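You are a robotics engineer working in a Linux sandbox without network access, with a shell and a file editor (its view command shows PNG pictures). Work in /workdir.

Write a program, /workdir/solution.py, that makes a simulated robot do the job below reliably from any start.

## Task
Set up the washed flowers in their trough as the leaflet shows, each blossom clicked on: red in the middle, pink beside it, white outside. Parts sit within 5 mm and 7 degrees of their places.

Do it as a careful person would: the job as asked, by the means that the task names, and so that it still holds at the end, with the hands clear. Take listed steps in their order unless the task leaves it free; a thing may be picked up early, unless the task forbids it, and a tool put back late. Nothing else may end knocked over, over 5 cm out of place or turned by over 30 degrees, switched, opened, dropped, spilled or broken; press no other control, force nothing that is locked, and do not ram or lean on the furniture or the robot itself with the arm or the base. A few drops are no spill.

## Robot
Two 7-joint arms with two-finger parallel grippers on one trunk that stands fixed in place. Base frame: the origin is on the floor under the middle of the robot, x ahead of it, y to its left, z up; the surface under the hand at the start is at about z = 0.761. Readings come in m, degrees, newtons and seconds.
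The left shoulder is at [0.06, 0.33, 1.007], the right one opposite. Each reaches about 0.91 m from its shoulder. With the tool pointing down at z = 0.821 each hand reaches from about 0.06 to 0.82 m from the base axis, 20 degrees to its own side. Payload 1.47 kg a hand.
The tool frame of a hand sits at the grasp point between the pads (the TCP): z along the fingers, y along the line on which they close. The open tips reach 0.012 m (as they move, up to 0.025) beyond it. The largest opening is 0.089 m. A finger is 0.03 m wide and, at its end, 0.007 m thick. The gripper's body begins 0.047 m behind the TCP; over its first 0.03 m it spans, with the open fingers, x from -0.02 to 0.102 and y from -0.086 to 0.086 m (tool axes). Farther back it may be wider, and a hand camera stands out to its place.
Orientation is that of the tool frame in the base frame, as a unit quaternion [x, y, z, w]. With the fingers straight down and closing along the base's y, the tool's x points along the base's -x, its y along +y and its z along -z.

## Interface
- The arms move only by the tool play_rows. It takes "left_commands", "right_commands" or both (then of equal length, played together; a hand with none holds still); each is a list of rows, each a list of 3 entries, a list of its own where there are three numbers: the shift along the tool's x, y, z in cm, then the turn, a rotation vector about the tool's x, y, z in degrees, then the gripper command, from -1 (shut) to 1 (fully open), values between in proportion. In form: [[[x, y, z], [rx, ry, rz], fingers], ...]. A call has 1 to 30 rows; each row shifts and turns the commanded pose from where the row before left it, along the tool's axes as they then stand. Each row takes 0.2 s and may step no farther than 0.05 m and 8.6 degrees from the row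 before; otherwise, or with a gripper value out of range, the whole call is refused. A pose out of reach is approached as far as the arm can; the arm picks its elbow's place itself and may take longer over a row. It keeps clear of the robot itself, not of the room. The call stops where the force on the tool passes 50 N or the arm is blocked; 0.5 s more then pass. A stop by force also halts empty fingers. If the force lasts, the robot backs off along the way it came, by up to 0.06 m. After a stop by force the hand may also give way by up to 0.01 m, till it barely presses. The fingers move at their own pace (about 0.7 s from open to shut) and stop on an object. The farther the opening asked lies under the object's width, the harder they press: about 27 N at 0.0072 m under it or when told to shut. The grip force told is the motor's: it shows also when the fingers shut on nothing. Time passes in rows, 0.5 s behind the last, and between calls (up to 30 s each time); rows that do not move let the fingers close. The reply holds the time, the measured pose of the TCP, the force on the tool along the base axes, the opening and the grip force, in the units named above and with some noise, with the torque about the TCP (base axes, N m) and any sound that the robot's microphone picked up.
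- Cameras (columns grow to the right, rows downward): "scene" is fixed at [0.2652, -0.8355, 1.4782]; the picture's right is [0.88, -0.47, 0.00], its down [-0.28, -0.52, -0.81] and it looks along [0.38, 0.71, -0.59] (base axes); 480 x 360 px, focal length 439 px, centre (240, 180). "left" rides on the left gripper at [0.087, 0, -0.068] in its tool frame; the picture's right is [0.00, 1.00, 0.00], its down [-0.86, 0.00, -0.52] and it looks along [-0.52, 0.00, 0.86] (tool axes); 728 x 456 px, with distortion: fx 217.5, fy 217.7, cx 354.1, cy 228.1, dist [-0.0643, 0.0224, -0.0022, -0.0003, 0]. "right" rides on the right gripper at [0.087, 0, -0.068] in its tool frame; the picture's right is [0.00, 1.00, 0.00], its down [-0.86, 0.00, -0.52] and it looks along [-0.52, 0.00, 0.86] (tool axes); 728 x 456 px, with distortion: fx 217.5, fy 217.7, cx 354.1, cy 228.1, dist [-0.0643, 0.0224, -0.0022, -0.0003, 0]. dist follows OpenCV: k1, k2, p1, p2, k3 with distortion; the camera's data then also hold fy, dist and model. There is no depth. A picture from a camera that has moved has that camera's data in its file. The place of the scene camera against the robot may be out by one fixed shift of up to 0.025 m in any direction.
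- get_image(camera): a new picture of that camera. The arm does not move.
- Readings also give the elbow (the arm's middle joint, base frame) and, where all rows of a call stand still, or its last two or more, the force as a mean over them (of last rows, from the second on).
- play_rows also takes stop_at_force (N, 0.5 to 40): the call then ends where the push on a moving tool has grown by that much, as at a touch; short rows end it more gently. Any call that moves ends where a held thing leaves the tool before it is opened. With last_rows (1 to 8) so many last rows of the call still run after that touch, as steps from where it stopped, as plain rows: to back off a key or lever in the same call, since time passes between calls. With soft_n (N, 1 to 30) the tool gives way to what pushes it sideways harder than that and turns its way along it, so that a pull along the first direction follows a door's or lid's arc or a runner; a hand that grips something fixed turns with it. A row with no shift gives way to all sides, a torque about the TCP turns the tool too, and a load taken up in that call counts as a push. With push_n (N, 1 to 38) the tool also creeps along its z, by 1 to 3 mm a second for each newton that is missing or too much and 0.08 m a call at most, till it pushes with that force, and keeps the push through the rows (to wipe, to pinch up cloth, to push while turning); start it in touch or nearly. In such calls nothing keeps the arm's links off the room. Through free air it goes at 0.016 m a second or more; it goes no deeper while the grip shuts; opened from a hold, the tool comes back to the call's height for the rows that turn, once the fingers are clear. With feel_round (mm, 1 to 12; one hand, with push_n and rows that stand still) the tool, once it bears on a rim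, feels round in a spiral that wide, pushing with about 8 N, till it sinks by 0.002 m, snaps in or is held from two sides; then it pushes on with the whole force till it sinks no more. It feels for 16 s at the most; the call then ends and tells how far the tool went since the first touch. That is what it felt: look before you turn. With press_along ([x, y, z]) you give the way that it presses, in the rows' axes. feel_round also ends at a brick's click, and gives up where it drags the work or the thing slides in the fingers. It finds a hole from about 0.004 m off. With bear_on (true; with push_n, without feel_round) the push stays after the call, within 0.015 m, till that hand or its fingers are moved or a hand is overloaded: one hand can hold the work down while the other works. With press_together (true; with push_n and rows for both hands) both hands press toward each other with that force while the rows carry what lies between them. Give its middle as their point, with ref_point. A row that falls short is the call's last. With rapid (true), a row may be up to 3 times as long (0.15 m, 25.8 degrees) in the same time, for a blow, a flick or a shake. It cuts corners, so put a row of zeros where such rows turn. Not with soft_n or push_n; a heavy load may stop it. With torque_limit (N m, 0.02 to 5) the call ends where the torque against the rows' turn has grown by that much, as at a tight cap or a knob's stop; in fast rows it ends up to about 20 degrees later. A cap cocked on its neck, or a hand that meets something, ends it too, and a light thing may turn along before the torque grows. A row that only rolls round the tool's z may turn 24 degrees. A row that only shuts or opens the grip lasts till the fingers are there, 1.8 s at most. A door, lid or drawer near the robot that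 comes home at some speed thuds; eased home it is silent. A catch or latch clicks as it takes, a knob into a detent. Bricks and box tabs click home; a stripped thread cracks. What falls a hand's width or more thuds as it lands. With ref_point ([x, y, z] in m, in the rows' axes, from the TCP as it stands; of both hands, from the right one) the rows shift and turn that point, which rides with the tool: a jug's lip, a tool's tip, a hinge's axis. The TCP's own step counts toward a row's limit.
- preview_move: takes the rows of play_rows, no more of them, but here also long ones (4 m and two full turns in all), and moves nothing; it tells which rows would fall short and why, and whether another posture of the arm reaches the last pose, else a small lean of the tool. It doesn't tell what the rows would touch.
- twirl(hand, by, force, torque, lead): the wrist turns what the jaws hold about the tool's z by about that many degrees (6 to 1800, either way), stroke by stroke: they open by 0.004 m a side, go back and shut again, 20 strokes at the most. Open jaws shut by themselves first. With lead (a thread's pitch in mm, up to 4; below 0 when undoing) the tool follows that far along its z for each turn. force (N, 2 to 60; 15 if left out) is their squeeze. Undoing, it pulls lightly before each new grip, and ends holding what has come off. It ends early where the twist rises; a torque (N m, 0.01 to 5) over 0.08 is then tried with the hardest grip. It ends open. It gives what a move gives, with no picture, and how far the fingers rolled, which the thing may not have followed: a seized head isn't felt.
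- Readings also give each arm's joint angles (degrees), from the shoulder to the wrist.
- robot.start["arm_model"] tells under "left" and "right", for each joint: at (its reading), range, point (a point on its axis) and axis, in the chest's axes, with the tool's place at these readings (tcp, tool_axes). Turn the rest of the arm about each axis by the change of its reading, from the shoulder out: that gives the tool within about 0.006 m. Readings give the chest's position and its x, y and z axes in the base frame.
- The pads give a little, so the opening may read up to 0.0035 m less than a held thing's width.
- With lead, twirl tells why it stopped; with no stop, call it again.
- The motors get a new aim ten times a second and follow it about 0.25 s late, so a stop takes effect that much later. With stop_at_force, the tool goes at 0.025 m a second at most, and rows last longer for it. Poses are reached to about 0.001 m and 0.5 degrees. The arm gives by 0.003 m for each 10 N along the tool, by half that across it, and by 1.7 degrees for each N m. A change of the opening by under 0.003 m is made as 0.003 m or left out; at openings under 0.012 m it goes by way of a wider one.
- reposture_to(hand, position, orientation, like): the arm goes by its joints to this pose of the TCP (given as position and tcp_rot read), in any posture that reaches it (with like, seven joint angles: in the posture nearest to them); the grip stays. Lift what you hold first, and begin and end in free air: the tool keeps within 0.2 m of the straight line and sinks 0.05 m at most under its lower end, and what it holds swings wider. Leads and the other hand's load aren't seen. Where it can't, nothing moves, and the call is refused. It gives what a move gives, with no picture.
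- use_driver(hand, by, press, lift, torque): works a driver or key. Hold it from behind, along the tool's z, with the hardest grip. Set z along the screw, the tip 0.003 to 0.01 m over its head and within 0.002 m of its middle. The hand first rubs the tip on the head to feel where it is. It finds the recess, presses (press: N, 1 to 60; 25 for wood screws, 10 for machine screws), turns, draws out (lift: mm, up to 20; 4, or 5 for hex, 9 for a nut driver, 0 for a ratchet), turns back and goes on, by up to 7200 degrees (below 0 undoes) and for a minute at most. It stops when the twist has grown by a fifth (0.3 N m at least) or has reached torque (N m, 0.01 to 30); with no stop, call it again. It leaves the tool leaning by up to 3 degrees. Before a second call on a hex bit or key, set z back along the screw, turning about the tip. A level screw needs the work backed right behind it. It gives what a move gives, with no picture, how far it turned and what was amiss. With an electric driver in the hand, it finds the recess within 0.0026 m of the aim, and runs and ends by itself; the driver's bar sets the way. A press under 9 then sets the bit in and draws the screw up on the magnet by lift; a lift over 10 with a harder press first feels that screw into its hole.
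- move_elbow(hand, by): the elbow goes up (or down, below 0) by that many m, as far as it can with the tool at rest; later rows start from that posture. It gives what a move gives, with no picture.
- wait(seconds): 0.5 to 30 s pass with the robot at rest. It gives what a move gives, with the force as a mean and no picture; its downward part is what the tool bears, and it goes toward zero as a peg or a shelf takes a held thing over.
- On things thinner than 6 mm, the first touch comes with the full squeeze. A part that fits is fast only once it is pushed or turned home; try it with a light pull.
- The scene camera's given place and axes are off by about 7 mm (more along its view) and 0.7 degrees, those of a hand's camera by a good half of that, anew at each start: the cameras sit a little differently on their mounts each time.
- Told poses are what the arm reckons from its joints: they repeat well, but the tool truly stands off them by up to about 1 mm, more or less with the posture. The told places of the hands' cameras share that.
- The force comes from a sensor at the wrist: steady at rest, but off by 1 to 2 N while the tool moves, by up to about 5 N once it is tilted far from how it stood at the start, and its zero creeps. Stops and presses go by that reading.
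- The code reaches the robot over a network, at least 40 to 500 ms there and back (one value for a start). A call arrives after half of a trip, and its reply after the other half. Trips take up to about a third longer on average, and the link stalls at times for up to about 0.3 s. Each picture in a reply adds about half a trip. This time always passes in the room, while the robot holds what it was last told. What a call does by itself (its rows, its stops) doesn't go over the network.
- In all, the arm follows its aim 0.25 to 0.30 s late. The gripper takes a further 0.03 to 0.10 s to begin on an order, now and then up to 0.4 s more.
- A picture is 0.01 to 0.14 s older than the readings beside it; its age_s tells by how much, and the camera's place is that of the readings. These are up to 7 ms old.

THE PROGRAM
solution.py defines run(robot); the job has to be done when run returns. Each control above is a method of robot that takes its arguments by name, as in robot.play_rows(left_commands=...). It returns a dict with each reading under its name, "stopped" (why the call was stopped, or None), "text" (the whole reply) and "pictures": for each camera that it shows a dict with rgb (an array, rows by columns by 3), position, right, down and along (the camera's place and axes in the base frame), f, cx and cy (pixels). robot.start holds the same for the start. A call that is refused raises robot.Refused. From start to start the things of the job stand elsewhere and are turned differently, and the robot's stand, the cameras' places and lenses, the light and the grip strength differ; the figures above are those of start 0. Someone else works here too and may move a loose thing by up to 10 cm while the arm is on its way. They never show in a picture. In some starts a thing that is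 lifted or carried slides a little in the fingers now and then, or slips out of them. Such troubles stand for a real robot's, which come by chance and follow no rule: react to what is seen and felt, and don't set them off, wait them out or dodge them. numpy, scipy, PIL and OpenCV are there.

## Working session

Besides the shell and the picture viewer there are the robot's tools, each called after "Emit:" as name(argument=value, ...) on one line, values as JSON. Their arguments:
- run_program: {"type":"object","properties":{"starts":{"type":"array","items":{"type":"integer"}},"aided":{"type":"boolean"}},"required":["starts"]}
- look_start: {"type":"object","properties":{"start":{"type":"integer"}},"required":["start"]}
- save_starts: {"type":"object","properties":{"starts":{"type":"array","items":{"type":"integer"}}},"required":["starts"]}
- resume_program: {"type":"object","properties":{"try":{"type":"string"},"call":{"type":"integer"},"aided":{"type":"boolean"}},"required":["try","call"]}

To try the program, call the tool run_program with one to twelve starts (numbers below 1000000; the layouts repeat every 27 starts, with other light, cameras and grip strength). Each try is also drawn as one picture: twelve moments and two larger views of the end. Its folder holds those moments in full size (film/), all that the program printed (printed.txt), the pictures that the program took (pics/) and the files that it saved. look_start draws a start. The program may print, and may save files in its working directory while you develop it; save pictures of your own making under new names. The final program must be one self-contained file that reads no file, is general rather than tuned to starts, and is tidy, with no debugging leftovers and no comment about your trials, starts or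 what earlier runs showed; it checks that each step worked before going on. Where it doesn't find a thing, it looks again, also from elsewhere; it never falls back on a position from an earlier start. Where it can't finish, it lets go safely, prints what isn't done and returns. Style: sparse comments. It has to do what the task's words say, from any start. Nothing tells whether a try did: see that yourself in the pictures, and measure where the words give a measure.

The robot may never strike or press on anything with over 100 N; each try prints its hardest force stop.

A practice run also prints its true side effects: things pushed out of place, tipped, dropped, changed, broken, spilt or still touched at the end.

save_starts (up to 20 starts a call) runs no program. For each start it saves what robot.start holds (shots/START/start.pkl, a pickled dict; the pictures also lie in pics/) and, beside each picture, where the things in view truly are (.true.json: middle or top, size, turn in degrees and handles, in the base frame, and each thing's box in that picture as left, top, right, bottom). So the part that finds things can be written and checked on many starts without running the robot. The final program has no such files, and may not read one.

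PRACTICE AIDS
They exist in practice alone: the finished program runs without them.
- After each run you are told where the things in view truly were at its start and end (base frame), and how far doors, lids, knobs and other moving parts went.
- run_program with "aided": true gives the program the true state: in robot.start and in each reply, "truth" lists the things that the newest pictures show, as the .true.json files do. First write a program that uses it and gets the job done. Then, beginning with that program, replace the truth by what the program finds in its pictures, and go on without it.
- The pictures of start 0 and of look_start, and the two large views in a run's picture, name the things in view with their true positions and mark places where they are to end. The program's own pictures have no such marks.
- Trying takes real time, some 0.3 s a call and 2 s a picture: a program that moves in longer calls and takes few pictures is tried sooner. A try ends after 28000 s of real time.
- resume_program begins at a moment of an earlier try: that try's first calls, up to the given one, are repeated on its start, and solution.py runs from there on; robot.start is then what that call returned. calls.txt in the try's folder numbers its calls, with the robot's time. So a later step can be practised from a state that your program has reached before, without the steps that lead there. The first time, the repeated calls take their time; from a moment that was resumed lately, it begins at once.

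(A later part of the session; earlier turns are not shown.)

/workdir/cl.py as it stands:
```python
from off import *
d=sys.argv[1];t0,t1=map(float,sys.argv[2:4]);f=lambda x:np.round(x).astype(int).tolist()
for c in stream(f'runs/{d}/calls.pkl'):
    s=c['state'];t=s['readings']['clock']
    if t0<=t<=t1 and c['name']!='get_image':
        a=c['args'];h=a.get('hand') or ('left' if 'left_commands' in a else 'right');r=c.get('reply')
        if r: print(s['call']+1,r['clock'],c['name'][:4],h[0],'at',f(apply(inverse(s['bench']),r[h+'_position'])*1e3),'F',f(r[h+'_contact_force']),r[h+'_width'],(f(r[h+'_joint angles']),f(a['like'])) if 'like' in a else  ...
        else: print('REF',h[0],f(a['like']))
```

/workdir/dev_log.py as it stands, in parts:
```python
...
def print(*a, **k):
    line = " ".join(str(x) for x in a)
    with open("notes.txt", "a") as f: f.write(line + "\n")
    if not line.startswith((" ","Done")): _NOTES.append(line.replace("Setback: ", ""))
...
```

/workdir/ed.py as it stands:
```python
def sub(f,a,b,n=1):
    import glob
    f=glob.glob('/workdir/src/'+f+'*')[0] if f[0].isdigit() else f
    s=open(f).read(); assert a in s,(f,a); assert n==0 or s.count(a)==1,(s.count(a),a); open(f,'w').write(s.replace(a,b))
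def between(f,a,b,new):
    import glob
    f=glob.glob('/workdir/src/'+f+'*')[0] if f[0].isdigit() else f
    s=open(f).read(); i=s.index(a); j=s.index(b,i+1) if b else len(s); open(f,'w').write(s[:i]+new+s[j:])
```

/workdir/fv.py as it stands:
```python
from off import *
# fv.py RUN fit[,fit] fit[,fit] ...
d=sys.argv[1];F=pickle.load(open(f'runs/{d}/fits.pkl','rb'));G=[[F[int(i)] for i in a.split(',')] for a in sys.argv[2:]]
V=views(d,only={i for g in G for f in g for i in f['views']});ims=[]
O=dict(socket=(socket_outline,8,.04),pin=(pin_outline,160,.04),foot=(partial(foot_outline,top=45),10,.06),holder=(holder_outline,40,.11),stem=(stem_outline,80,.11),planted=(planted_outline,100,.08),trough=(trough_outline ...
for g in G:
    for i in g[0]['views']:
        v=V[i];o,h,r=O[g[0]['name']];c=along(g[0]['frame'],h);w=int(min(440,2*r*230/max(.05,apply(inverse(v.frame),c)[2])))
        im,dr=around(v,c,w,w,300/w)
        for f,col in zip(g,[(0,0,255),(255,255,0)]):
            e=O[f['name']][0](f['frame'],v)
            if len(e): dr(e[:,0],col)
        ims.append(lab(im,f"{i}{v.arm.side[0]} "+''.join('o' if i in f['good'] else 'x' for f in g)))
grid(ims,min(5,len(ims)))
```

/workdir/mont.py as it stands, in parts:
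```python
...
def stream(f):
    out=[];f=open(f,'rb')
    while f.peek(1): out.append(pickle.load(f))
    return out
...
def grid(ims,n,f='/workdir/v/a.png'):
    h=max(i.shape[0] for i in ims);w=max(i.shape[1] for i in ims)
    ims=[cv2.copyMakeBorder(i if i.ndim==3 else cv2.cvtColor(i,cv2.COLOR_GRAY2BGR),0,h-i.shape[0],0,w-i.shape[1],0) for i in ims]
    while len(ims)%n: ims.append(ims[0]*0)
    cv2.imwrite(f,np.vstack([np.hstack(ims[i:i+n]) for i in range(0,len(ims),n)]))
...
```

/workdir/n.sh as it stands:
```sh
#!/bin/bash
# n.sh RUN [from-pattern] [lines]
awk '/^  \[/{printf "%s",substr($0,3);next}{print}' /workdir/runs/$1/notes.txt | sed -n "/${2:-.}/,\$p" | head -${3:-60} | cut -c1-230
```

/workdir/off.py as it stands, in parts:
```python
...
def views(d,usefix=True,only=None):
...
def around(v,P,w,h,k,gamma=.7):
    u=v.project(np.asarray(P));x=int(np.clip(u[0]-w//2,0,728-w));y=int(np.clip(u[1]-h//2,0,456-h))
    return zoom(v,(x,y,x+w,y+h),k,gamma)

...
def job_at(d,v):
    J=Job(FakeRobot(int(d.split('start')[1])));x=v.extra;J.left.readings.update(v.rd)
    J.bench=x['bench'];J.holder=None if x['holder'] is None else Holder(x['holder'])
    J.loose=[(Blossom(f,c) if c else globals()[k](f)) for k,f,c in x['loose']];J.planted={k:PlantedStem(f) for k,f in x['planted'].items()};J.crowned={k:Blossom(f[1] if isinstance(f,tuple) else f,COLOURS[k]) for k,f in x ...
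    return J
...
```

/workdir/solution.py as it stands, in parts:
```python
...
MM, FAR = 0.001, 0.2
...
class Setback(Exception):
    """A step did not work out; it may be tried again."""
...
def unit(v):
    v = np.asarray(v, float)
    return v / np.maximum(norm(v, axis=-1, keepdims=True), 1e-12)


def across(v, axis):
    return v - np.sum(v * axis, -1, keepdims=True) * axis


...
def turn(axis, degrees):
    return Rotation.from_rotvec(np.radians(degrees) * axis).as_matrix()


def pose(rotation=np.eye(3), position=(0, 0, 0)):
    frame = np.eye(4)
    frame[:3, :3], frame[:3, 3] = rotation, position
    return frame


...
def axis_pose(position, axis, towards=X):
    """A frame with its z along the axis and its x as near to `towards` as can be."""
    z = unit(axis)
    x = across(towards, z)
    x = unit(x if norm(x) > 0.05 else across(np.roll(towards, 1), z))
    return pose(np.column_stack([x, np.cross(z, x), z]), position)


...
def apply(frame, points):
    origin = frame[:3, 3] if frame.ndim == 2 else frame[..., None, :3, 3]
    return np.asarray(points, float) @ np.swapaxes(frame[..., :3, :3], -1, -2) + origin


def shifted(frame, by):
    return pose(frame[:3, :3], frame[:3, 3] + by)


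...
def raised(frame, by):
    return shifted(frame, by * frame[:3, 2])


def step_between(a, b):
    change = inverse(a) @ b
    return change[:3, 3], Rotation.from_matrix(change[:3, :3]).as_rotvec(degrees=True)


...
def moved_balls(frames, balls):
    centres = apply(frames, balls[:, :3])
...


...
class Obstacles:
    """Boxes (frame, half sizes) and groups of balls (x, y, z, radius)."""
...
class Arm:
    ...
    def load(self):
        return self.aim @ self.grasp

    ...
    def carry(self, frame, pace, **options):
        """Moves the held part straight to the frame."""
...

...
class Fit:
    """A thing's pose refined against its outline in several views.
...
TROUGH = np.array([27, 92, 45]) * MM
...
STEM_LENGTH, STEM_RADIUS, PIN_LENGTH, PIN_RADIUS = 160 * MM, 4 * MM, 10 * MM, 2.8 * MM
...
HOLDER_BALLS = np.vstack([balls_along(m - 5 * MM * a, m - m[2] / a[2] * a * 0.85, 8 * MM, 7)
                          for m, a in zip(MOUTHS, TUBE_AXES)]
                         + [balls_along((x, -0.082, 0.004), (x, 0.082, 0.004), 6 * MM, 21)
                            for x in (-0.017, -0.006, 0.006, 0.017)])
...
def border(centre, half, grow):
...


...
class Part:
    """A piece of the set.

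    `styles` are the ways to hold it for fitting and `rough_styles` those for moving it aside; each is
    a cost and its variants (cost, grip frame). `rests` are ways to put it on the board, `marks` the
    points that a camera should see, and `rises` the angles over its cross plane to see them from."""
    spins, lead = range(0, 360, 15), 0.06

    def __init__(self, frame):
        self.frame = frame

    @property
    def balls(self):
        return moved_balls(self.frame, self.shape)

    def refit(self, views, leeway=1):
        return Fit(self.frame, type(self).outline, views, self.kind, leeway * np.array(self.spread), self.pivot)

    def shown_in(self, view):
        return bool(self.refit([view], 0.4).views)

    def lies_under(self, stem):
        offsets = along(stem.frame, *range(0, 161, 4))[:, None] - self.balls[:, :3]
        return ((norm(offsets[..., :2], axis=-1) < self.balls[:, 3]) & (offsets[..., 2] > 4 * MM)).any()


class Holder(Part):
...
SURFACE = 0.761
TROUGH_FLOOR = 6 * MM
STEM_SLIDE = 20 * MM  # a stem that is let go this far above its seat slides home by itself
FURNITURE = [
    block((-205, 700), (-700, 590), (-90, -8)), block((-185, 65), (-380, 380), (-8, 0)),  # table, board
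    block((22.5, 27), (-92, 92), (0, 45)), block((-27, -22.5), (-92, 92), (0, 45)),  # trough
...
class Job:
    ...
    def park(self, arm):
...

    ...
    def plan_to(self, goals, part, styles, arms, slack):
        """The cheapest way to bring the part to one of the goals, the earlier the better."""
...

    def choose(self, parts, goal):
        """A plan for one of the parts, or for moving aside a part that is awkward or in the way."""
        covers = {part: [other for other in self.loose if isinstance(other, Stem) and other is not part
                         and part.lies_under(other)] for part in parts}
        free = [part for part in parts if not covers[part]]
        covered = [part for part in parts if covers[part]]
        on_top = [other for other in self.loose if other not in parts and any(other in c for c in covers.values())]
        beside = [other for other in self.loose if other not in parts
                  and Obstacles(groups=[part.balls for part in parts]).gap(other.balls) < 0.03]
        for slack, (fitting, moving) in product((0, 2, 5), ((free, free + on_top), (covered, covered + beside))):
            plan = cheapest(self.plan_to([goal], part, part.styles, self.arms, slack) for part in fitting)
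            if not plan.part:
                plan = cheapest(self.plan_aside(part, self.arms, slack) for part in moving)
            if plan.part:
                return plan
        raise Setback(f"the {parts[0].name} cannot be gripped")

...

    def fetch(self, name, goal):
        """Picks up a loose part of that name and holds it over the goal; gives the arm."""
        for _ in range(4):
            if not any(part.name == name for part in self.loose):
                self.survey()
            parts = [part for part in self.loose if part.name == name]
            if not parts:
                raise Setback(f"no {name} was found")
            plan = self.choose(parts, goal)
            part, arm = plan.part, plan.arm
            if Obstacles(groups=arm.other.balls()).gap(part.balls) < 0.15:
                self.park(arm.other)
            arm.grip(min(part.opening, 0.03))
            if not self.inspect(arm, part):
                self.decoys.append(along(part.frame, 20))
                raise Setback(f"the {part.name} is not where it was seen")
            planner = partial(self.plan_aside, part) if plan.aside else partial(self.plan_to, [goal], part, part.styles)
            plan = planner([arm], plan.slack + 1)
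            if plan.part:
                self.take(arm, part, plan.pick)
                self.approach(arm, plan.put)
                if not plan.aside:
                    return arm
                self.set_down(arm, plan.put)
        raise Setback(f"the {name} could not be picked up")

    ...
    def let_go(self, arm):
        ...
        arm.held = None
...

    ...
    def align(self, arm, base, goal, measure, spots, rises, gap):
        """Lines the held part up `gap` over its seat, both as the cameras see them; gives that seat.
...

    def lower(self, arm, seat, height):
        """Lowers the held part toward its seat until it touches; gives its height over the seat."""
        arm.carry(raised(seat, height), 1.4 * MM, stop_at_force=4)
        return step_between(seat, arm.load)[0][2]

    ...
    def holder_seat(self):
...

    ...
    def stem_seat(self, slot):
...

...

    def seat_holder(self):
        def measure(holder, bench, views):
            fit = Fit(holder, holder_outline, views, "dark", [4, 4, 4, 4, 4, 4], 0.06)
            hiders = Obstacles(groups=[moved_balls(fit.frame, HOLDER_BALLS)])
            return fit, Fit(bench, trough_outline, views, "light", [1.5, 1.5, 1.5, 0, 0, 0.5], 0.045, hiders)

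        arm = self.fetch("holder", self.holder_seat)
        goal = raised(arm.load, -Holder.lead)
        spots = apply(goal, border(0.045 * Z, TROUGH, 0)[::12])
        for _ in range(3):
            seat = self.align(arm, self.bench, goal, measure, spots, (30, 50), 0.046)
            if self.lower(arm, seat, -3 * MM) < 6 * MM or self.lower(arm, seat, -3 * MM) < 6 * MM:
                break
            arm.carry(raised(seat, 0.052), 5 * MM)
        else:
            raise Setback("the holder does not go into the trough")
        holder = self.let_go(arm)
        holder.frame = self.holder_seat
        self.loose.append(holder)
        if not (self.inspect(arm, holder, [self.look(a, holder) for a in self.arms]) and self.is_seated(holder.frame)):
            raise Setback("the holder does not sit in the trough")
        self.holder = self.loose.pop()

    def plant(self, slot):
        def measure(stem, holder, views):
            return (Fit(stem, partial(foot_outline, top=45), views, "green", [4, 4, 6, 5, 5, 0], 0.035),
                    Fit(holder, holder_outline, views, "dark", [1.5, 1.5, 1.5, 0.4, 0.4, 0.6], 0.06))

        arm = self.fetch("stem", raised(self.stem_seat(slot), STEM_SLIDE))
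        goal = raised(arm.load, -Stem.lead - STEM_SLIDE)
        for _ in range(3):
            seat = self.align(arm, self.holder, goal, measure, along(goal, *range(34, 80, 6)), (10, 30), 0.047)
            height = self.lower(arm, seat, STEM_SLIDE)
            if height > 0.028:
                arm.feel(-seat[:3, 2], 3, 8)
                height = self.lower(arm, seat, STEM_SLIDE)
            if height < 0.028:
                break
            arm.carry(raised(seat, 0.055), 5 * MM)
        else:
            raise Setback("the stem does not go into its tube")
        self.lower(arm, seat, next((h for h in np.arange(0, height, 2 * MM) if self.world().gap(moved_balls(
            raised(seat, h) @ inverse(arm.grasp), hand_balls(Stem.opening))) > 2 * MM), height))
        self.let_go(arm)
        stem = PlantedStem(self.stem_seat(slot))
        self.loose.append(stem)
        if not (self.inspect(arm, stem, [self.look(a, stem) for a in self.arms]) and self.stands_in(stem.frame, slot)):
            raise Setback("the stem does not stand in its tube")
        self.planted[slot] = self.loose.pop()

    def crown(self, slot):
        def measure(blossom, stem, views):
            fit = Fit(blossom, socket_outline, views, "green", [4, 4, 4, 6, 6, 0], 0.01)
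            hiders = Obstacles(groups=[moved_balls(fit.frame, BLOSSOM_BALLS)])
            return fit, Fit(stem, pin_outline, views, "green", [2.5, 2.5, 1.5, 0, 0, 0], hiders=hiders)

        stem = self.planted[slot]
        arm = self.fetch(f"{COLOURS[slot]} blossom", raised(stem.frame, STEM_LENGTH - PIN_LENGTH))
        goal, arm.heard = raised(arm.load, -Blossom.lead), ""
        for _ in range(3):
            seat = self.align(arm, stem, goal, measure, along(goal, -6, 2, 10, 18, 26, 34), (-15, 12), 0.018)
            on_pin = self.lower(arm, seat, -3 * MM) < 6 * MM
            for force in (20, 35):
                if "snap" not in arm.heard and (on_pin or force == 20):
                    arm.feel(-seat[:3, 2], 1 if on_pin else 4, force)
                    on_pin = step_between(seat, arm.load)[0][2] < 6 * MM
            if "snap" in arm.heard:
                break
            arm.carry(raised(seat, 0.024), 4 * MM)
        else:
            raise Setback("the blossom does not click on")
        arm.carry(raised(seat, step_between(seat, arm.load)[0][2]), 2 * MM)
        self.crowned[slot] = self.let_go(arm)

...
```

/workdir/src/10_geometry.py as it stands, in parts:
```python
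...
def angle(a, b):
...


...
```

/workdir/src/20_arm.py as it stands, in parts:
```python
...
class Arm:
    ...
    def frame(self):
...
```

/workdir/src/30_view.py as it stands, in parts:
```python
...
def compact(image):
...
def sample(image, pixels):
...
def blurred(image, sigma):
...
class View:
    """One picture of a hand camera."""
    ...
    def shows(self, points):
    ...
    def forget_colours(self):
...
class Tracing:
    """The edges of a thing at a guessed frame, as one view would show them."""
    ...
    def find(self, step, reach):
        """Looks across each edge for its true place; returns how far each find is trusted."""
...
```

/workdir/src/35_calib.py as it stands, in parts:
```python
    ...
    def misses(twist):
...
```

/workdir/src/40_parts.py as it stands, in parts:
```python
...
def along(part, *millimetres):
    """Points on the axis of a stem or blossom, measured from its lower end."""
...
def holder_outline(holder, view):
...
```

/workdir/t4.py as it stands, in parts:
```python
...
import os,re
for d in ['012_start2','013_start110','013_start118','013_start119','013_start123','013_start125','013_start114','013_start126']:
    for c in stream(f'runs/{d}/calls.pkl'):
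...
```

```bash
cd /workdir && cat > e.py <<'E'
from ed import *
between('60','    def seat_holder(self)','        holder = self.let_go(arm)','''    def slip_in(self, arm, entry):
        """Dips the holder's low end into the trough, feels for the end wall and lays it flat; False if it catches."""
        outward = unit(across(entry[:3, 2], Z))
        arm.carry(raised(entry, ENTRY_GAP), 2 * MM)
        if self.lower(arm, entry, 0) > 3 * MM:
            return False
        arm.carry(shifted(entry, 10 * MM * outward), MM, stop_at_force=3)
        arm.carry(shifted(arm.load, -0.02 * Z - MM * outward), 1.4 * MM, stop_at_force=10)
        if step_between(arm.load, entry)[0][2] < 0.015:
            return False
        self.park(arm.other)
        seat = axis_pose((*arm.load[:2, 3], self.holder_seat[2, 3]), Z, arm.load[:3, 0])
        return any(self.lower(arm, seat, -MM, force) < 9 * MM for force in (5, 10))

    def seat_holder(self):
        def measure(holder, bench, views):
            fit = Fit(holder, holder_outline, views, "dark", [3, 3, 3, 4, 4, 1], 0.06)
            hiders = Obstacles(groups=[moved_balls(fit.frame, HOLDER_BALLS)])
            return fit, Fit(bench, trough_outline, views, "light", [0.7, 0.7, 0.4, 0, 0, 0.3], 0.045, hiders)

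        arm = self.fetch("holder", [self.holder_seat @ entry for entry in ENTRIES])
        goal = raised(arm.load, -Holder.lead)
        spots = apply(self.bench, border(0.051 * Z, TROUGH, 0)[::12])
        for aside in (0, 2, -2, 3.5, -3.5):
            entry = self.align(arm, self.bench, goal, measure, spots, (30, 50), ENTRY_GAP)
            if self.slip_in(arm, shifted(entry, aside * MM * self.bench[:3, 0])):
                break
            arm.carry(shifted(arm.load, (goal[2, 3] + Holder.lead - arm.load[2, 3]) * Z), 4 * MM)
        else:
            raise Setback("the holder does not go into the trough")
''')
sub('60','''    def lower(self, arm, seat, height):''','''    def lower(self, arm, seat, height, force=4):''')
sub('60','''1.4 * MM, stop_at_force=4)
        return''','''1.4 * MM, stop_at_force=force)
        return''')
sub('60','''TROUGH_FLOOR = 6 * MM
''','''TROUGH_FLOOR = 6 * MM
ENTRIES = [pose(turn(X, -9 * side), (0, -6 * MM * side, 0.0395)) for side in (1, -1)]  # the holder with one end dipped in
ENTRY_GAP = 24 * MM
''')
sub('60','def choose(self, parts, goal)','def choose(self, parts, goals)')
sub('60','self.plan_to([goal], part, part.styles, self.arms, slack)','self.plan_to(goals, part, part.styles, self.arms, slack)')
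sub('60','''def fetch(self, name, goal):
        """Picks up a loose part of that name and holds it over the goal; gives the arm."""''','''def fetch(self, name, goals):
        """Picks up a loose part of that name and holds it over one of the goals; gives the arm."""''')
sub('60','self.choose(parts, goal)','self.choose(parts, goals)')
sub('60','partial(self.plan_to, [goal], part','partial(self.plan_to, goals, part')
sub('60','self.fetch("stem", raised(self.stem_seat(slot), STEM_SLIDE))','self.fetch("stem", [raised(self.stem_seat(slot), STEM_SLIDE)])')
sub('60','raised(stem.frame, STEM_LENGTH - PIN_LENGTH))','[raised(stem.frame, STEM_LENGTH - PIN_LENGTH)])')
sub('50','''    spins, lead = range(0, 360, 15), 0.06
''','''    spins, lead = range(0, 360, 15), 0.035
''')
E
python e.py; cat > exp3.py <<'E'

def _seat_test(self):
    ERR = [(0, 3.5, 0), (0, -3.5, 0), (0, 0, 2), (0, 0, -2), (1.5, 0, 0), (-1.5, 0, 0), (3, 0, 0), (0, 0, 0)]
    def measure(holder, bench, views):
        fit = Fit(holder, holder_outline, views, "dark", [3, 3, 3, 4, 4, 1], 0.06)
        hiders = Obstacles(groups=[moved_balls(fit.frame, HOLDER_BALLS)])
        return fit, Fit(bench, trough_outline, views, "light", [0.7, 0.7, 0.4, 0, 0, 0.3], 0.045, hiders)
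    arm = self.fetch("holder", [self.holder_seat @ entry for entry in ENTRIES])
    goal = raised(arm.load, -Holder.lead)
    spots = apply(self.bench, border(0.051 * Z, TROUGH, 0)[::12]); res = []
    for ex, ey, yaw in ERR:
        entry = self.align(arm, self.bench, goal, measure, spots, (30, 50), ENTRY_GAP)
        out = unit(across(entry[:3, 2], Z)); A = entry[:3, 3] + 0.086 * out
        e = pose(position=A) @ pose(turn(Z, yaw)) @ pose(position=-A) @ shifted(entry, MM * (ex * self.bench[:3, 0] + ey * out))
        ok = self.slip_in(arm, e); res.append(int(ok))
        print("  RESULT", ex, ey, yaw, ok)
        arm.carry(shifted(arm.load, (goal[2, 3] + Holder.lead - arm.load[2, 3]) * Z), 4 * MM)
        arm.carry(raised(goal, Holder.lead), 4 * MM)
    print("RES", res)
    self.setbacks = 99
    raise KeyError
Job.seat_holder = _seat_test
E
cat src/*.py dev_log.py exp3.py > solution.py; python -c "import solution"
```

```text
(no output)
```

Emit:
run_program(starts=[110,119,125,123], aided=true)

```text
start 110: the program ran to its end; ended at 427 s after 219 calls; force stops 0; side effects: posy holder is still touched; picture: runs/014_start110/film.png
truly, at the start (base frame, m): stem holder middle [0.436, -0.087, 0.802], turned -74.0 degrees; leafy stem middle [0.501, 0.125, 0.777], turned -96.0 degrees; leafy stem middle [0.587, 0.165, 0.777], turned -164.0 degrees; leafy stem middle [0.483, 0.388, 0.769], turned -79.0 degrees; leafy stem middle [0.484, 0.083, 0.777], turned 55.0 degrees; leafy stem middle [0.494, 0.171, 0.777], turned 44.0 degrees; white blossom middle [0.653, -0.235, 0.783], turned 43.0 degrees; pink blossom middle [0.44, -0.245, 0.783], turned -92.0 degrees; red blossom middle [0.592, -0.339, 0.783], turned -88.0 degrees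; pink blossom middle [0.585, -0.153, 0.783], turned 47.0 degrees; white blossom middle [0.518, -0.258, 0.783], turned -97.0 degrees; flower board middle [0.535, -0.013, 0.775], turned -88.0 degrees; flower trough middle [0.595, -0.011, 0.786], turned -88.0 degrees
truly, at the end (base frame, m): stem holder middle [0.594, -0.008, 0.823], turned -88.0 degrees; leafy stem middle [0.5, 0.125, 0.777], turned -96.0 degrees; leafy stem middle [0.586, 0.165, 0.777], turned -164.0 degrees; leafy stem middle [0.483, 0.388, 0.769], turned -79.0 degrees; leafy stem middle [0.483, 0.083, 0.777], turned 55.0 degrees; leafy stem middle [0.493, 0.171, 0.777], turned 44.0 degrees; white blossom middle [0.652, -0.235, 0.783], turned 43.0 degrees; pink blossom middle [0.439, -0.245, 0.783], turned -92.0 degrees; red blossom middle [0.591, -0.339, 0.783], turned -88.0 degrees; pink blossom middle [0.584, -0.153, 0.783], turned 47.0 degrees; white blossom middle [0.517, -0.258, 0.783], turned -97.0 degrees; flower trough middle [0.593, -0.011, 0.786], turned -88.0 degrees; flower board middle [0.534, -0.013, 0.775], turned -88.0 degrees; microfibre cloth middle [0.826, 0.045, 0.77], its own corners [[0.768, 0.107, 0.764], [0.766, 0.097, 0.77], [0.758, 0.095, 0.776], [0.773, 0.107, 0.781]], 28% lying open; tray middle [0.863, 0.013, 0.768], turned -88.0 degrees; spray bottle middle [0.976, 0.078, 0.849], turned -176.0 degrees
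the holder and its seat were not seen clearly. While clearing the right hand, the right arm has no clear way. x14 the right arm has no clear way. x6 Not done: holder in the trough, middle stem, inner left stem, inner right stem, outer left stem, outer right stem, middle red blossom, inner left pink blossom, inner right pink blossom, outer left white blossom, outer right white blossom.
real 619 cpu 75 views 64 MB 242

start 119: the program ran to its end; ended at 2003 s after 965 calls; force stops 0; side effects: posy holder is still touched; picture: runs/014_start119/film.png
truly, at the start (base frame, m): stem holder middle [0.601, -0.017, 0.798], turned 133.0 degrees; leafy stem middle [0.757, 0.373, 0.768], turned 32.0 degrees; leafy stem middle [0.652, 0.192, 0.773], turned -179.0 degrees; leafy stem middle [0.501, 0.332, 0.771], turned 160.0 degrees; leafy stem middle [0.556, 0.418, 0.77], turned 6.0 degrees; leafy stem middle [0.593, 0.273, 0.773], turned 5.0 degrees; white blossom middle [0.734, -0.186, 0.779], turned -84.0 degrees; pink blossom middle [0.55, -0.169, 0.779], turned 111.0 degrees; red blossom middle [0.746, -0.29, 0.779], turned 111.0 degrees; pink blossom middle [0.726, -0.106, 0.779], turned -84.0 degrees; white blossom middle [0.6, -0.284, 0.779], turned -44.0 degrees
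truly, at the end (base frame, m): stem holder middle [0.702, 0.071, 0.876], turned -85.0 degrees; leafy stem middle [0.757, 0.374, 0.768], turned 31.0 degrees; leafy stem middle [0.652, 0.193, 0.773], turned -179.0 degrees; leafy stem middle [0.5, 0.333, 0.77], turned 159.0 degrees; leafy stem middle [0.556, 0.419, 0.77], turned 6.0 degrees; leafy stem middle [0.592, 0.273, 0.773], turned 5.0 degrees; white blossom middle [0.734, -0.185, 0.779], turned -84.0 degrees; pink blossom middle [0.55, -0.169, 0.779], turned 111.0 degrees; red blossom middle [0.746, -0.29, 0.779], turned 111.0 degrees; pink blossom middle [0.726, -0.106, 0.779], turned -84.0 degrees; white blossom middle [0.6, -0.283, 0.779], turned -44.0 degrees; flower board middle [0.645, 0.057, 0.771], turned -84.0 degrees; flower trough middle [0.704, 0.064, 0.783], turned -84.0 degrees; microfibre cloth middle [0.931, 0.134, 0.767], its own corners [[0.869, 0.192, 0.761], [0.867, 0.182, 0.767], [0.859, 0.18, 0.772], [0.874, 0.193, 0.778]], 28% lying open; tray middle [0.97, 0.105, 0.765], turned -84.0 degrees; spray head middle [1.076, 0.177, 0.883], turned -172.0 degrees
the holder and its seat were not seen clearly. x5 RES [1, 0, 1, 1, 0, 0, 1, 0] CRASH Traceback (most recent call last):
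  File "solution.py", line 1827, in run
    _run(_Robot(robot))
    ~~~~^^^^^^^^^^^^^^^
  File "solution.py", line 1746, in run
    job.work()
    ~~~~~~~~^^
  File "solution.py", line 1728, in work
    step()
    ~~~~^^
  File "solution.py", line 1854, in _seat_test
    raise KeyError
KeyError

real 2607 cpu 210 views 300 MB 247

start 125: the program ran to its end; ended at 639 s after 279 calls; force stops 0; side effects: posy holder is still touched; picture: runs/014_start125/film.png
truly, at the start (base frame, m): stem holder middle [0.447, -0.032, 0.8], turned -90.0 degrees; leafy stem middle [0.408, 0.294, 0.775], turned -159.0 degrees; leafy stem middle [0.427, 0.174, 0.775], turned -103.0 degrees; leafy stem middle [0.383, 0.011, 0.775], turned -6.0 degrees; leafy stem middle [0.474, 0.108, 0.775], turned 128.0 degrees; leafy stem middle [0.483, 0.165, 0.777], turned 112.0 degrees; white blossom middle [0.562, -0.282, 0.781], turned -90.0 degrees; pink blossom middle [0.446, -0.263, 0.781], turned 66.0 degrees; red blossom middle [0.515, -0.421, 0.773], turned -137.0 degrees; pink blossom middle [0.562, -0.202, 0.781], turned -90.0 degrees; white blossom middle [0.479, -0.344, 0.781], turned -59.0 degrees; flower board middle [0.497, -0.032, 0.773], turned -90.0 degrees; flower trough middle [0.557, -0.032, 0.785], turned -90.0 degrees; microfibre cloth middle [0.789, 0.017, 0.769], its own corners [[0.733, 0.081, 0.763], [0.731, 0.071, 0.769], [0.723, 0.069, 0.774], [0.738, 0.081, 0.78]], 28% lying open; flower leaflet middle [0.746, -0.385, 0.887], turned -89.0 degrees
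truly, at the end (base frame, m): stem holder middle [0.557, -0.027, 0.88], turned -90.0 degrees; leafy stem middle [0.408, 0.294, 0.775], turned -159.0 degrees; leafy stem middle [0.382, 0.011, 0.775], turned -6.0 degrees; leafy stem middle [0.474, 0.108, 0.775], turned 128.0 degrees; white blossom middle [0.562, -0.282, 0.781], turned -90.0 degrees; pink blossom middle [0.446, -0.263, 0.781], turned 66.0 degrees; red blossom middle [0.515, -0.421, 0.773], turned -137.0 degrees; pink blossom middle [0.561, -0.202, 0.781], turned -90.0 degrees; white blossom middle [0.479, -0.344, 0.781], turned -59.0 degrees; flower trough middle [0.555, -0.032, 0.785], turned -90.0 degrees; flower board middle [0.496, -0.032, 0.773], turned -90.0 degrees; microfibre cloth middle [0.789, 0.017, 0.769], its own corners [[0.733, 0.081, 0.763], [0.731, 0.071, 0.769], [0.723, 0.069, 0.774], [0.738, 0.081, 0.78]], 28% lying open; tray middle [0.825, -0.016, 0.767], turned -90.0 degrees; spray head middle [0.938, 0.045, 0.884], turned -178.0 degrees; spray bottle middle [0.941, 0.045, 0.847], turned -178.0 degrees; flower leaflet middle [0.746, -0.385, 0.887], turned -89.0 degrees
truly, parts that move: tall wardrobe door turns from 0 (shut) to 100 (open) degrees: 0 at the start, 0 to 0 on the way, 0 at the end
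RES [1, 0, 1, 1, 1, 1, 1, 1] CRASH Traceback (most recent call last):
  File "solution.py", line 1827, in run
    _run(_Robot(robot))
    ~~~~^^^^^^^^^^^^^^^
  File "solution.py", line 1746, in run
    job.work()
    ~~~~~~~~^^
  File "solution.py", line 1728, in work
    step()
    ~~~~^^
  File "solution.py", line 1854, in _seat_test
    raise KeyError
KeyError

real 850 cpu 48 views 77 MB 243

start 123: the program ran to its end; ended at 983 s after 555 calls; force stops 0; side effects: posy holder is still touched; picture: runs/014_start123/film.png
truly, at the start (base frame, m): stem holder middle [0.602, -0.111, 0.815], turned -93.0 degrees; leafy stem middle [0.817, 0.235, 0.784], turned 39.0 degrees; leafy stem middle [0.574, 0.072, 0.79], turned -55.0 degrees; leafy stem middle [0.813, 0.109, 0.782], turned -155.0 degrees; leafy stem middle [0.628, 0.132, 0.806], turned 49.0 degrees; leafy stem middle [0.588, 0.173, 0.789], turned 123.0 degrees; white blossom middle [0.704, -0.367, 0.796], turned -93.0 degrees; pink blossom middle [0.532, -0.3, 0.796], turned -154.0 degrees; red blossom middle [0.718, -0.476, 0.796], turned -146.0 degrees; pink blossom middle [0.683, -0.251, 0.796], turned 159.0 degrees; white blossom middle [0.543, -0.379, 0.796], turned -25.0 degrees; tall wardrobe door middle [0.762, 0.738, 1.03], turned to 0.0 degrees (shut 0.0, open 100.0); flower board middle [0.652, -0.114, 0.788], turned -93.0 degrees; flower trough middle [0.712, -0.117, 0.8], turned -93.0 degrees
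truly, at the end (base frame, m): stem holder middle [0.712, -0.11, 0.895], turned -93.0 degrees; leafy stem middle [0.817, 0.235, 0.784], turned 39.0 degrees; leafy stem middle [0.573, 0.072, 0.79], turned -55.0 degrees; leafy stem middle [0.813, 0.109, 0.782], turned -155.0 degrees; leafy stem middle [0.627, 0.132, 0.806], turned 50.0 degrees; leafy stem middle [0.588, 0.173, 0.789], turned 123.0 degrees; white blossom middle [0.704, -0.367, 0.796], turned -93.0 degrees; pink blossom middle [0.532, -0.3, 0.796], turned -154.0 degrees; red blossom middle [0.718, -0.476, 0.796], turned -146.0 degrees; pink blossom middle [0.683, -0.25, 0.796], turned 159.0 degrees; white blossom middle [0.543, -0.379, 0.796], turned -25.0 degrees; flower trough middle [0.711, -0.116, 0.8], turned -93.0 degrees; flower board middle [0.652, -0.114, 0.788], turned -93.0 degrees; microfibre cloth middle [0.946, -0.08, 0.784], its own corners [[0.894, -0.014, 0.778], [0.891, -0.023, 0.784], [0.883, -0.024, 0.789], [0.899, -0.014, 0.795]], 28% lying open; tray middle [0.981, -0.115, 0.782], turned -93.0 degrees; spray head middle [1.097, -0.06, 0.9], turned 179.0 degrees
truly, parts that move: tall wardrobe door turns from 0 (shut) to 100 (open) degrees: 0 at the start, 0 to 0 on the way, 0 at the end
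the holder and its seat were not seen clearly. x2 RES [0, 1, 1, 1, 1, 0, 1, 1] CRASH Traceback (most recent call last):
  File "solution.py", line 1827, in run
    _run(_Robot(robot))
    ~~~~^^^^^^^^^^^^^^^
  File "solution.py", line 1746, in run
    job.work()
    ~~~~~~~~^^
  File "solution.py", line 1728, in work
    step()
    ~~~~^^
  File "solution.py", line 1854, in _seat_test
    raise KeyError
KeyError

real 1310 cpu 95 views 149 MB 246
```

```bash
cd /workdir && for r in 125 123 119; do echo == $r; ./n.sh 014_start$r . 3000 | grep "RESULT\|lower\|stop\|took\|Setb" | sed 's/touch.*//; s/  stop [lr]/ S/; s/  lower/ L/' | tr -d '\n' | sed 's/\(True\|False\|clearly.\)/\1\n/g' | tail -22; done; ./n.sh 014_start110 "took" 40 | cut -c1-120 | tail -28
```

```text
== 125
  took right holder 0.0152 tilt 0 tip [0.0 0.0 56.0] call 59 L 0.0 S 171.5  S 191.1  L 1.5  RESULT 0 3.5 0 True
 L 0.0 S 248.8  S 251.2   RESULT 0 -3.5 0 False
 L 0.0 S 283.6  L -1.0  RESULT 0 0 2 True
 L 0.0 S 349.6  S 366.6  L 1.4  RESULT 0 0 -2 True
 L 0.0 S 414.9  S 431.6  L 0.6  RESULT 1.5 0 0 True
 L 0.0 S 468.5  L -1.0  RESULT -1.5 0 0 True
 L 0.0 S 543.6  L -1.0  RESULT 3 0 0 True
 L 0.0 S 614.7  L -1.0  RESULT 0 0 0 True
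== 123
  took right holder 0.0157 tilt 12 tip [1.0 1.8 56.2] call 57 S 111.2  L 5.1  RESULT 0 3.5 0 False
 L 0.0 L -1.0  RESULT 0 -3.5 0 True
 L 0.0 S 168.6  S 182.3  L 10.5 L -1.0  RESULT 0 0 2 True
 L 0.0 S 209.3  S 223.7  L 4.5  RESULT 0 0 -2 True
 S 247.8  L 9.1  RESULT 1.5 0 0 False
 S 282.2  L -5.1 S 284.0  S 287.4  S 293.1  L 19.7 L -1.0  RESULT -1.5 0 0 True
Setback: the holder and its seat were not seen clearly.
  took right holder 0.0157 tilt 12 tip [-1.0 -1.8 56.2] call 252 L 0.0 S 446.8  L -1.0  RESULT 0 3.5 0 True
 L 0.0 S 502.4  L 3.7  RESULT 0 -3.5 0 True
 S 522.7  L 2.5 S 524.0  S 526.3   RESULT 0 0 2 False
Setback: the holder and its seat were not seen clearly.
 S 570.9   took right holder 0.0157 tilt 12 tip [-1.0 -1.8 56.2] call 370 S 683.6  L 5.3  RESULT 0 3.5 0 False
 L 0.0 L -1.0  RESULT 0 -3.5 0 True
 L 0.0 S 743.8  S 758.8  L 7.0  RESULT 0 0 2 True
 L 0.0 S 797.5  L -1.0  RESULT 0 0 -2 True
 L 0.0 S 852.6  L 5.9  RESULT 1.5 0 0 True
 S 872.6  L 5.0  RESULT -1.5 0 0 False
 L 0.0 S 900.8  L -1.0  RESULT 3 0 0 True
 L 0.0 S 961.1  L -1.0  RESULT 0 0 0 True
== 119
 L 0.0 S 546.3  L 6.1  RESULT 1.5 0 0 True
 L 0.0 S 598.2  S 601.2   RESULT -1.5 0 0 False
 L 0.0 S 651.3  S 667.1  L 1.1  RESULT 3 0 0 True
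Setback: the holder and its seat were not seen clearly.
 S 715.8   took left holder 0.015 tilt 0 tip [0.0 0.0 56.0] call 395 L 0.0 S 849.1  S 867.5  L 0.8  RESULT 0 3.5 0 True
Setback: the holder and its seat were not seen clearly.
 S 917.1   took left holder 0.015 tilt 12 tip [-0.0 -2.1 56.2] call 489Setback: the holder and its seat were not seen clearly.
 S 1052.3   took left holder 0.0157 tilt 0 tip [0.0 0.0 56.0] call 553 S 1170.2  L 3.2  RESULT 0 3.5 0 False
 L 0.0 L -1.0  RESULT 0 -3.5 0 True
 L 0.0 S 1253.3  L 10.1 L -1.0  RESULT 0 0 2 True
 L 0.0 S 1306.2  S 1309.2   RESULT 0 0 -2 False
 L 0.0 S 1339.3  S 1353.8  L 4.1  RESULT 1.5 0 0 True
 L 0.0 S 1409.3  S 1412.4   RESULT -1.5 0 0 False
Setback: the holder and its seat were not seen clearly.
 S 1453.0   took left holder 0.015 tilt 12 tip [-0.0 -2.1 56.2] call 748 L 0.0 S 1592.0  L -1.0  RESULT 0 3.5 0 True
 L 0.0 S 1655.0  S 1657.7   RESULT 0 -3.5 0 False
 L 0.0 S 1693.6  S 1709.9  L 1.9  RESULT 0 0 2 True
 L 0.0 S 1752.9  L 0.9  RESULT 0 0 -2 True
 L 0.0 S 1803.3  S 1806.2   RESULT 1.5 0 0 False
 L 0.0 S 1860.4  S 1863.0   RESULT -1.5 0 0 False
 L 0.0 S 1919.5  L -1.0  RESULT 3 0 0 True
 L 0.0 S 1995.8  S 1998.4   RESULT 0 0 0 False
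  fit21 trough [-0.0 -0.3 -0.2 -0.0 -0.0 0.2] 0.79 27,28
  stop r 144.8 touch  0.0153
  lower 5.1
  RESULT 0 3.5 0 False
[29r 148][30l 151]  fit22 holder [0.8 -0.6 -1.2 6.4 4.7 -0.0] 0.60 29,30
  fit23 trough [-0.7 -1.4 -0.1 -0.0 -0.0 0.2] 0.43 29x,30
[31l 158]  fit24 holder [-0.0 -0.5 0.0 5.2 -0.8 -0.4] 0.50 29x,30,31
  fit25 trough [-0.5 -0.1 -0.3 0.0 -0.0 0.2] 0.58 29x,30,31
  fit26 holder [-0.2 -0.5 0.3 5.6 -0.5 0.1] 0.61 30,31
  fit27 trough [-0.7 0.2 -0.1 -0.0 -0.0 0.1] 0.72 30,31
[32r 161][33l 161]  fit28 holder [2.2 -0.4 -0.2 0.0 5.4 -0.5] 0.43 32,33
  fit29 trough [-0.5 1.3 0.4 -0.0 -0.0 0.1] 0.58 32x,33
[34l 168]  fit30 holder [0.6 -0.0 0.1 -0.3 0.3 -0.2] 0.48 32x,33,34
  fit31 trough [0.1 -0.4 -0.1 -0.0 -0.0 0.3] 0.65 32x,33,34
  fit32 holder [0.6 -0.0 0.2 -0.2 0.4 0.1] 0.60 33,34
  fit33 trough [-0.0 -0.4 -0.1 -0.0 -0.0 0.2] 0.76 33,34
  lower 0.0
  stop r 177.7 touch  0.0153
  stop r 180.0 touch  0.0153
  RESULT 0 -3.5 0 False
[35r 184][36l 187]  fit34 holder [-2.8 -0.5 0.0 9.0 -0.0 0.2] 0.51 35x,36
  fit35 trough [-0.5 -1.2 0.0 -0.0 -0.0 0.1] 0.51 35,36
[37l 194]  fit36 holder [-1.8 0.5 -1.2 7.2 -0.3 -1.0] 0.50 35,36,37
  fit37 trough [-0.7 0.1 -0.4 0.0 -0.0 0.2] 0.56 35x,36,37
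  fit38 holder [-1.6 0.6 -0.0 8.6 0.8 -0.6] 0.55 36,37
  fit39 trough [-0.6 0.2 -0.4 0.0 -0.0 0.3] 0.69 36,37
[38r 197][39l 197]  fit40 holder [0.7 0.2 0.0 0.1 3.6 -0.5] 0.51 38,39
  fit41 trough [-0.5 1.4 0.5 -0.0 0.0 -0.0] 0.58 38x,39
```

```bash
cd /workdir && ./n.sh 014_start110 . 3000 | grep -B22 -A2 -m1 "^Setback" | cut -c1-110; python cl.py 014_start110 255 330 | cut -c1-100 | tail -12
```

```text
  fit69 trough [-0.3 0.6 0.4 -0.0 0.0 0.2] 0.74 52x,53,54,55
  fit70 holder [-0.6 -1.3 1.5 -0.3 -2.3 -1.1] 0.56 53,54,55
  fit71 trough [-0.3 0.5 0.4 -0.0 0.0 0.2] 0.78 53,54,55
[56r 318][57l 318]  fit72 holder [0.1 -2.4 -1.7 0.4 1.3 -0.7] 0.65 56,57
  fit73 trough [0.1 0.1 -0.0 -0.0 -0.0 -0.1] 0.62 56x,57
[58l 326]  fit74 holder [0.2 -1.9 -1.2 -0.2 2.2 0.0] 0.61 56,57,58
  fit75 trough [0.1 0.2 0.2 -0.0 0.0 -0.0] 0.62 56x,57,58
  fit76 holder [0.0 -1.9 -1.2 -0.3 0.2 -0.1] 0.63 57,58
  fit77 trough [-0.1 0.2 0.3 -0.0 0.0 -0.0] 0.79 57,58
  lower 0.0
  stop r 335.8 touch  0.0153
  stop r 345.3 touch  0.0153
  lower 6.0
  RESULT 1.5 0 0 True
[59r 348][60l 352]  fit78 holder [1.3 3.6 -3.6 -0.6 4.2 -0.0] 0.28 59x,60x
  fit79 trough [-0.1 0.3 -0.5 0.0 -0.0 -0.1] 0.51 59,60
[61l 359]  fit80 holder [2.3 4.4 -5.1 0.4 -4.7 0.7] 0.25 59x,60x,61x
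  fit81 trough [-1.5 0.4 -0.1 0.0 0.0 -0.2] 0.57 59,60,61
[62l 365]  fit82 holder [-0.3 5.0 -3.6 8.1 1.2 0.3] 0.23 59x,60x,61x,62x
  fit83 trough [-1.0 0.4 -0.3 0.0 -0.0 0.0] 0.57 59x,60,61,62
[63l 370]  fit84 holder [0.2 2.3 -3.9 1.6 2.7 -0.2] 0.18 59x,60x,61x,62x,63x
  fit85 trough [-1.3 0.4 -0.4 -0.0 -0.0 -0.0] 0.55 59,60,61,62,63x
Setback: the holder and its seat were not seen clearly.
While clearing the right hand, the right arm has no clear way.
While clearing the right hand, the right arm has no clear way.
159 303.3 play r at [0, 16, 147] F [-1, 1, -1] 0.0153   
162 306.5 repo l at [-111, 65, 94] F [1, 0, 0] 0.0123 ([30, 6, 5, 139, -155, 23, 150], [29, 6, 5, 13
164 311.6 repo l at [-260, 210, 69] F [0, 0, 0] 0.0123 ([28, -25, 1, 169, -10, 27, 31], [28, -25, 2,
165 315.3 repo l at [-81, 57, 92] F [0, 0, 0] 0.0123 ([28, 11, 0, 134, 126, 29, -77], [25, 11, 3, 13
167 317.1 play r at [0, 17, 147] F [-1, 0, -1] 0.0153   
168 318.2 play r at [0, 16, 146] F [-1, 0, -1] 0.0153   
171 323.5 repo l at [-199, 237, 115] F [0, 0, 0] 0.0123 ([-4, -33, 32, 169, 46, 20, 2], [-5, -33, 33
172 325.8 repo l at [-102, 13, 72] F [0, 0, 0] 0.0123 ([64, 32, -6, 135, 54, -45, 9], [64, 32, -7, 1
174 327.6 play r at [-1, 18, 146] F [-1, 0, -1] 0.0153   
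175 328.5 play r at [-1, 18, 146] F [-1, 0, -1] 0.0153   
176 329.5 play r at [0, 18, 147] F [-1, 0, -1] 0.0153   
177 333.9 play r at [3, 17, 123] F [-1, 0, -2] 0.0153   
```

```bash
cd /workdir && python cl.py 014_start110 335 500 | cut -c1-140 | head -8; python - <<'E'
import sys; sys.path.insert(0,'/workdir')
from off import *
for c in stream('runs/014_start110/calls.pkl'):
    if 345<=c['state']['readings']['clock']<347.9 and c['name']=='play_rows': print(c['args'].keys(),len(list(c['args'].values())[0]),list(c['args'].values())[0][0],c['reply']['text'][:900])
E
python fv.py 014_start110 78,79 72,73
```

```text
179 339.5 play r at [4, 18, 103] F [-2, 0, -1] 0.0153   
180 345.3 play r at [3, 16, 91] F [2, 0, -2] 0.0153  stopped in row 15 (right hand): the force on the tool change 
181 346.6 play r at [3, 15, 97] F [3, 0, -3] 0.0153   
182 347.6 play r at [2, 16, 97] F [5, 1, -2] 0.0153   
184 351.9 repo l at [-74, 59, 101] F [0, 0, 0] 0.0123 ([53, 29, -1, 138, 52, -51, -105], [52, 29, 1, 138, 53, -51, -105])  
186 356.1 repo l at [-215, 123, 109] F [0, 0, 0] 0.0123 ([60, 17, 8, 167, 57, -66, -2], [60, 17, 9, 167, 57, -66, -3])  
187 358.6 repo l at [-95, -14, 91] F [0, 0, 0] 0.0123 ([59, 35, 0, 131, 52, -53, 71], [58, 35, 1, 131, 52, -54, 71])  
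189 362.8 repo l at [-193, 17, 69] F [0, 0, 0] 0.0123 ([116, 31, -51, 153, 38, -28, 35], [117, 32, -52, 153, 37, -28, 38])  
dict_keys(['right_commands']) 18 [[0.1792452667369829, 0.03132891755848805, -0.3343749952310188], [-3.870267098073059e-16, 1.7644699866936018e-16, 9.749797305936729e-17], -1.0] clock: 346.6
left_position: [0.4931, -0.0013, 0.8356]
left_tcp_rot: [0.882, 0.064, 0.451, 0.123]
left_contact_force: [0.4, 0.0, 0.1]
left_ft_torque: [-0.04, 0.02, 0.02]
left_width: 0.0123
left_finger_force: 0.1
left_joint angles: [63.6, 31.9, -6.1, 135.1, 54.4, -44.9, 8.8]
left_elbow: [0.1541, 0.154, 1.2279]
right_position: [0.5981, 0.0042, 0.8616]
right_tcp_rot: [0.703, -0.667, 0.149, 0.197]
right_contact_force: [3.1, 0.3, -2.6]
right_ft_torque: [0.02, -0.43, 0.09]
right_width: 0.0153
right_finger_force: 28.0
right_joint angles: [43.4, 74.4, -22.4, 18.4, 0.0, 107.6, 120.4]
right_elbow: [0.288, -0.1421, 1.0389]
right hand out of reach, approached as far as the arm can: row 3 (row 3: the arm is stretched; short by 0.005 m and 0.0 degrees)
right joints allow a turn about the tool's z of: [60.0, -300.0]
chest position: [0.0001, 0.0001, 1.0069]
chest axes: [[1.0, 0.0, -0.0001], [0.0, 1.0, 0.
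dict_keys(['right_commands']) 4 [[-0.3187238491577732, 0.020755411115408462, -0.05061197747311119], [-0.48318152327644587, 2.4351024171625224, -0.28071630706086487], -1.0] clock: 347.6
left_position: [0.4932, -0.0013, 0.8356]
left_tcp_rot: [0.882, 0.064, 0.451, 0.123]
left_contact_force: [0.3, 0.2, 0.2]
left_ft_torque: [-0.05, 0.03, 0.01]
left_width: 0.0123
left_finger_force: 0.1
left_joint angles: [63.6, 31.9, -6.1, 135.1, 54.4, -44.9, 8.8]
left_elbow: [0.1541, 0.154, 1.2279]
right_position: [0.5978, 0.0046, 0.8615]
right_tcp_rot: [0.703, -0.666, 0.153, 0.198]
right_contact_force: [4.6, 1.2, -2.3]
right_ft_torque: [-0.06, -0.57, 0.04]
right_width: 0.0153
right_finger_force: 27.9
right_joint angles: [44.6, 72.3, -22.9, 22.9, -0.3, 105.6, 120.5]
right_elbow: [0.284, -0.1379, 1.0499]
right hand out of reach, approached as far as the arm can: row 1 (row 1: the arm is stretched; short by 0.003 m and 2.0 degrees)
right joints allow a turn about the tool's z of: [60.0, -300.0]
chest position: [0.0002, 0.0001, 1.0069]
chest axes: [[1.0, 0.0, -0.0002], [0.0, 1.0, 
```

View /workdir/v/a.png

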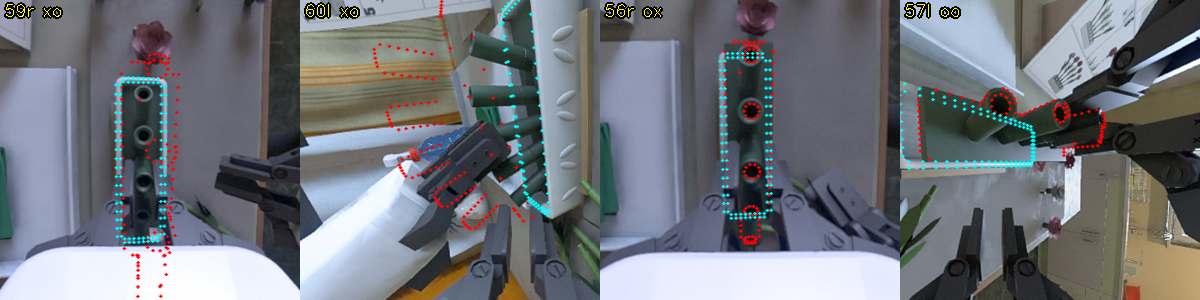

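```bash
cd /workdir && cat >> off.py <<'E'
def with_hiders(d,v,subject=None):
    J=job_at(d,v);a=getattr(J,v.arm.side);v.hiders=J.hiders(a,*([subject(J)] if subject else []));return v
E
cat > t8.py <<'E'
from off import *
import os
old=View.contrast
def variant(k):
    def c(self,kind,pixels,normals):
        if kind!='dark' or k==0: return old(self,kind,pixels,normals)
        i,o=pixels-normals,pixels+normals
        if 'g' not in vars(self): self.g=compact(blurred(self.green,0.6))
        dark=sample(self.light,o)-sample(self.light,i);h=sample(self.holder_like,i-unit(normals))
        fall=sample(self.g,i)-sample(self.g,o)
        if k==1: return dark*h
        if k==2: return np.maximum(dark*h,2*fall)
        if k==3: return np.maximum(dark,0)*h+1.5*np.maximum(fall,0)
        if k==4: return np.abs(dark)*h
    return c
R={k:[] for k in range(5)};rng=np.random.default_rng(0)
for d in sorted(os.listdir('runs')):
    if not d.startswith(('013','014')): continue
    F=[f for f in pickle.load(open(f'runs/{d}/fits.pkl','rb')) if f['name']=='holder' and f['spread'][3]==4 and len(f['views'])==2]
    F=[F[i] for i in rng.permutation(len(F))[:8]]
    V=views(d,only={i for f in F for i in f['views']})
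    for f in F:
        W=[with_hiders(d,V[i]) for i in f['views']];t=[t for v in W for t in v.truth if 'holder' in t['name']]
        if not t: continue
        t=t[0];B=W[0].extra['bench']
        for k in R:
            View.contrast=variant(k)
            g=Fit(f['guess'],holder_outline,W,'dark',[3,3,3,4,4,1],.06)
            R[k].append([*((along(g.frame,38)-t['centre'])@B[:3,:3]*1e3),angle(g.frame[:3,2],Z)-t['tilt'],(np.degrees(np.arctan2(g.frame[1,1],g.frame[0,1]))-t['yaw']+90)%180-90,g.support,len(g.views)])
        for v in W: v.forget_colours()
for k in R: a=np.array(R[k]);print(k,len(a),a.mean(0),a.std(0),np.abs(a).max(0)[:5])
E
python t8.py
```

```text
0 79 [ 0.2   0.2   0.52 -0.21  0.12  0.58  1.9 ] [0.77 0.99 6.23 1.69 0.67 0.08 0.34] [ 2.23  5.   54.73  4.96  3.72]
1 79 [ 0.12  0.16  0.41 -0.3   0.1   0.56  1.85] [0.78 0.85 6.48 1.48 0.66 0.09 0.42] [ 2.15  2.45 57.01  4.01  4.11]
2 79 [ 0.13  0.16  0.49 -0.24  0.08  0.6   1.92] [0.75 0.99 6.29 1.39 0.69 0.08 0.31] [ 1.89  4.42 55.32  4.57  4.33]
3 79 [ 0.11  0.12  0.52 -0.16  0.11  0.59  1.91] [0.72 0.9  6.47 1.43 0.49 0.08 0.33] [ 1.9   2.27 57.01  4.55  1.82]
4 79 [ 0.1   0.19  0.34 -0.2   0.01  0.6   1.92] [0.81 0.82 6.38 1.63 0.61 0.08 0.31] [ 2.47  2.04 55.87  5.51  3.41]
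```

```bash
cd /workdir && cat > t9.py <<'E'
from off import *
ims=[]
for d,n in(('013_start125',10),('013_start114',None),('013_start123',None)):
    F=pickle.load(open(f'runs/{d}/fits.pkl','rb'));f=[f for f in F if f['name']=='holder' and f['spread'][3]==4][0]
    V=views(d,only=set(f['views']));W=[with_hiders(d,V[i]) for i in f['views']]
    for v in W:
        e=holder_outline(f['frame'],v);e=e[v.shows(e[:,0])];t=Tracing(v,f['frame'],e,'dark');tr=t.find(np.zeros(6),1.5);ok=(abs(t.misses(np.zeros(6)))<1.2)&(tr>0)
        im,dr=around(v,along(f['frame'],30),330,250,2);dr(e[ok,0],(0,255,255));dr(e[~ok,0],(0,0,255),r=2);ims.append(im)
    print([ (t['centre'],t['tilt']) for t in W[0].truth if 'holder' in t['name']],along(f['frame'],38)*1e3,angle(f['frame'][:3,2],Z))
grid(ims[:4],2)
E
python t9.py
```

```text
[([0.557, -0.032, 0.867], 1)] [557.33 -31.05 864.75] 2.0927062753761545
[([0.641, 0.059, 0.868], 0)] [640.53  59.32 867.88] 0.3855267265293073
[([0.712, -0.118, 0.882], 1)] [ 711.37 -118.37  881.12] 0.43682498428266836
```

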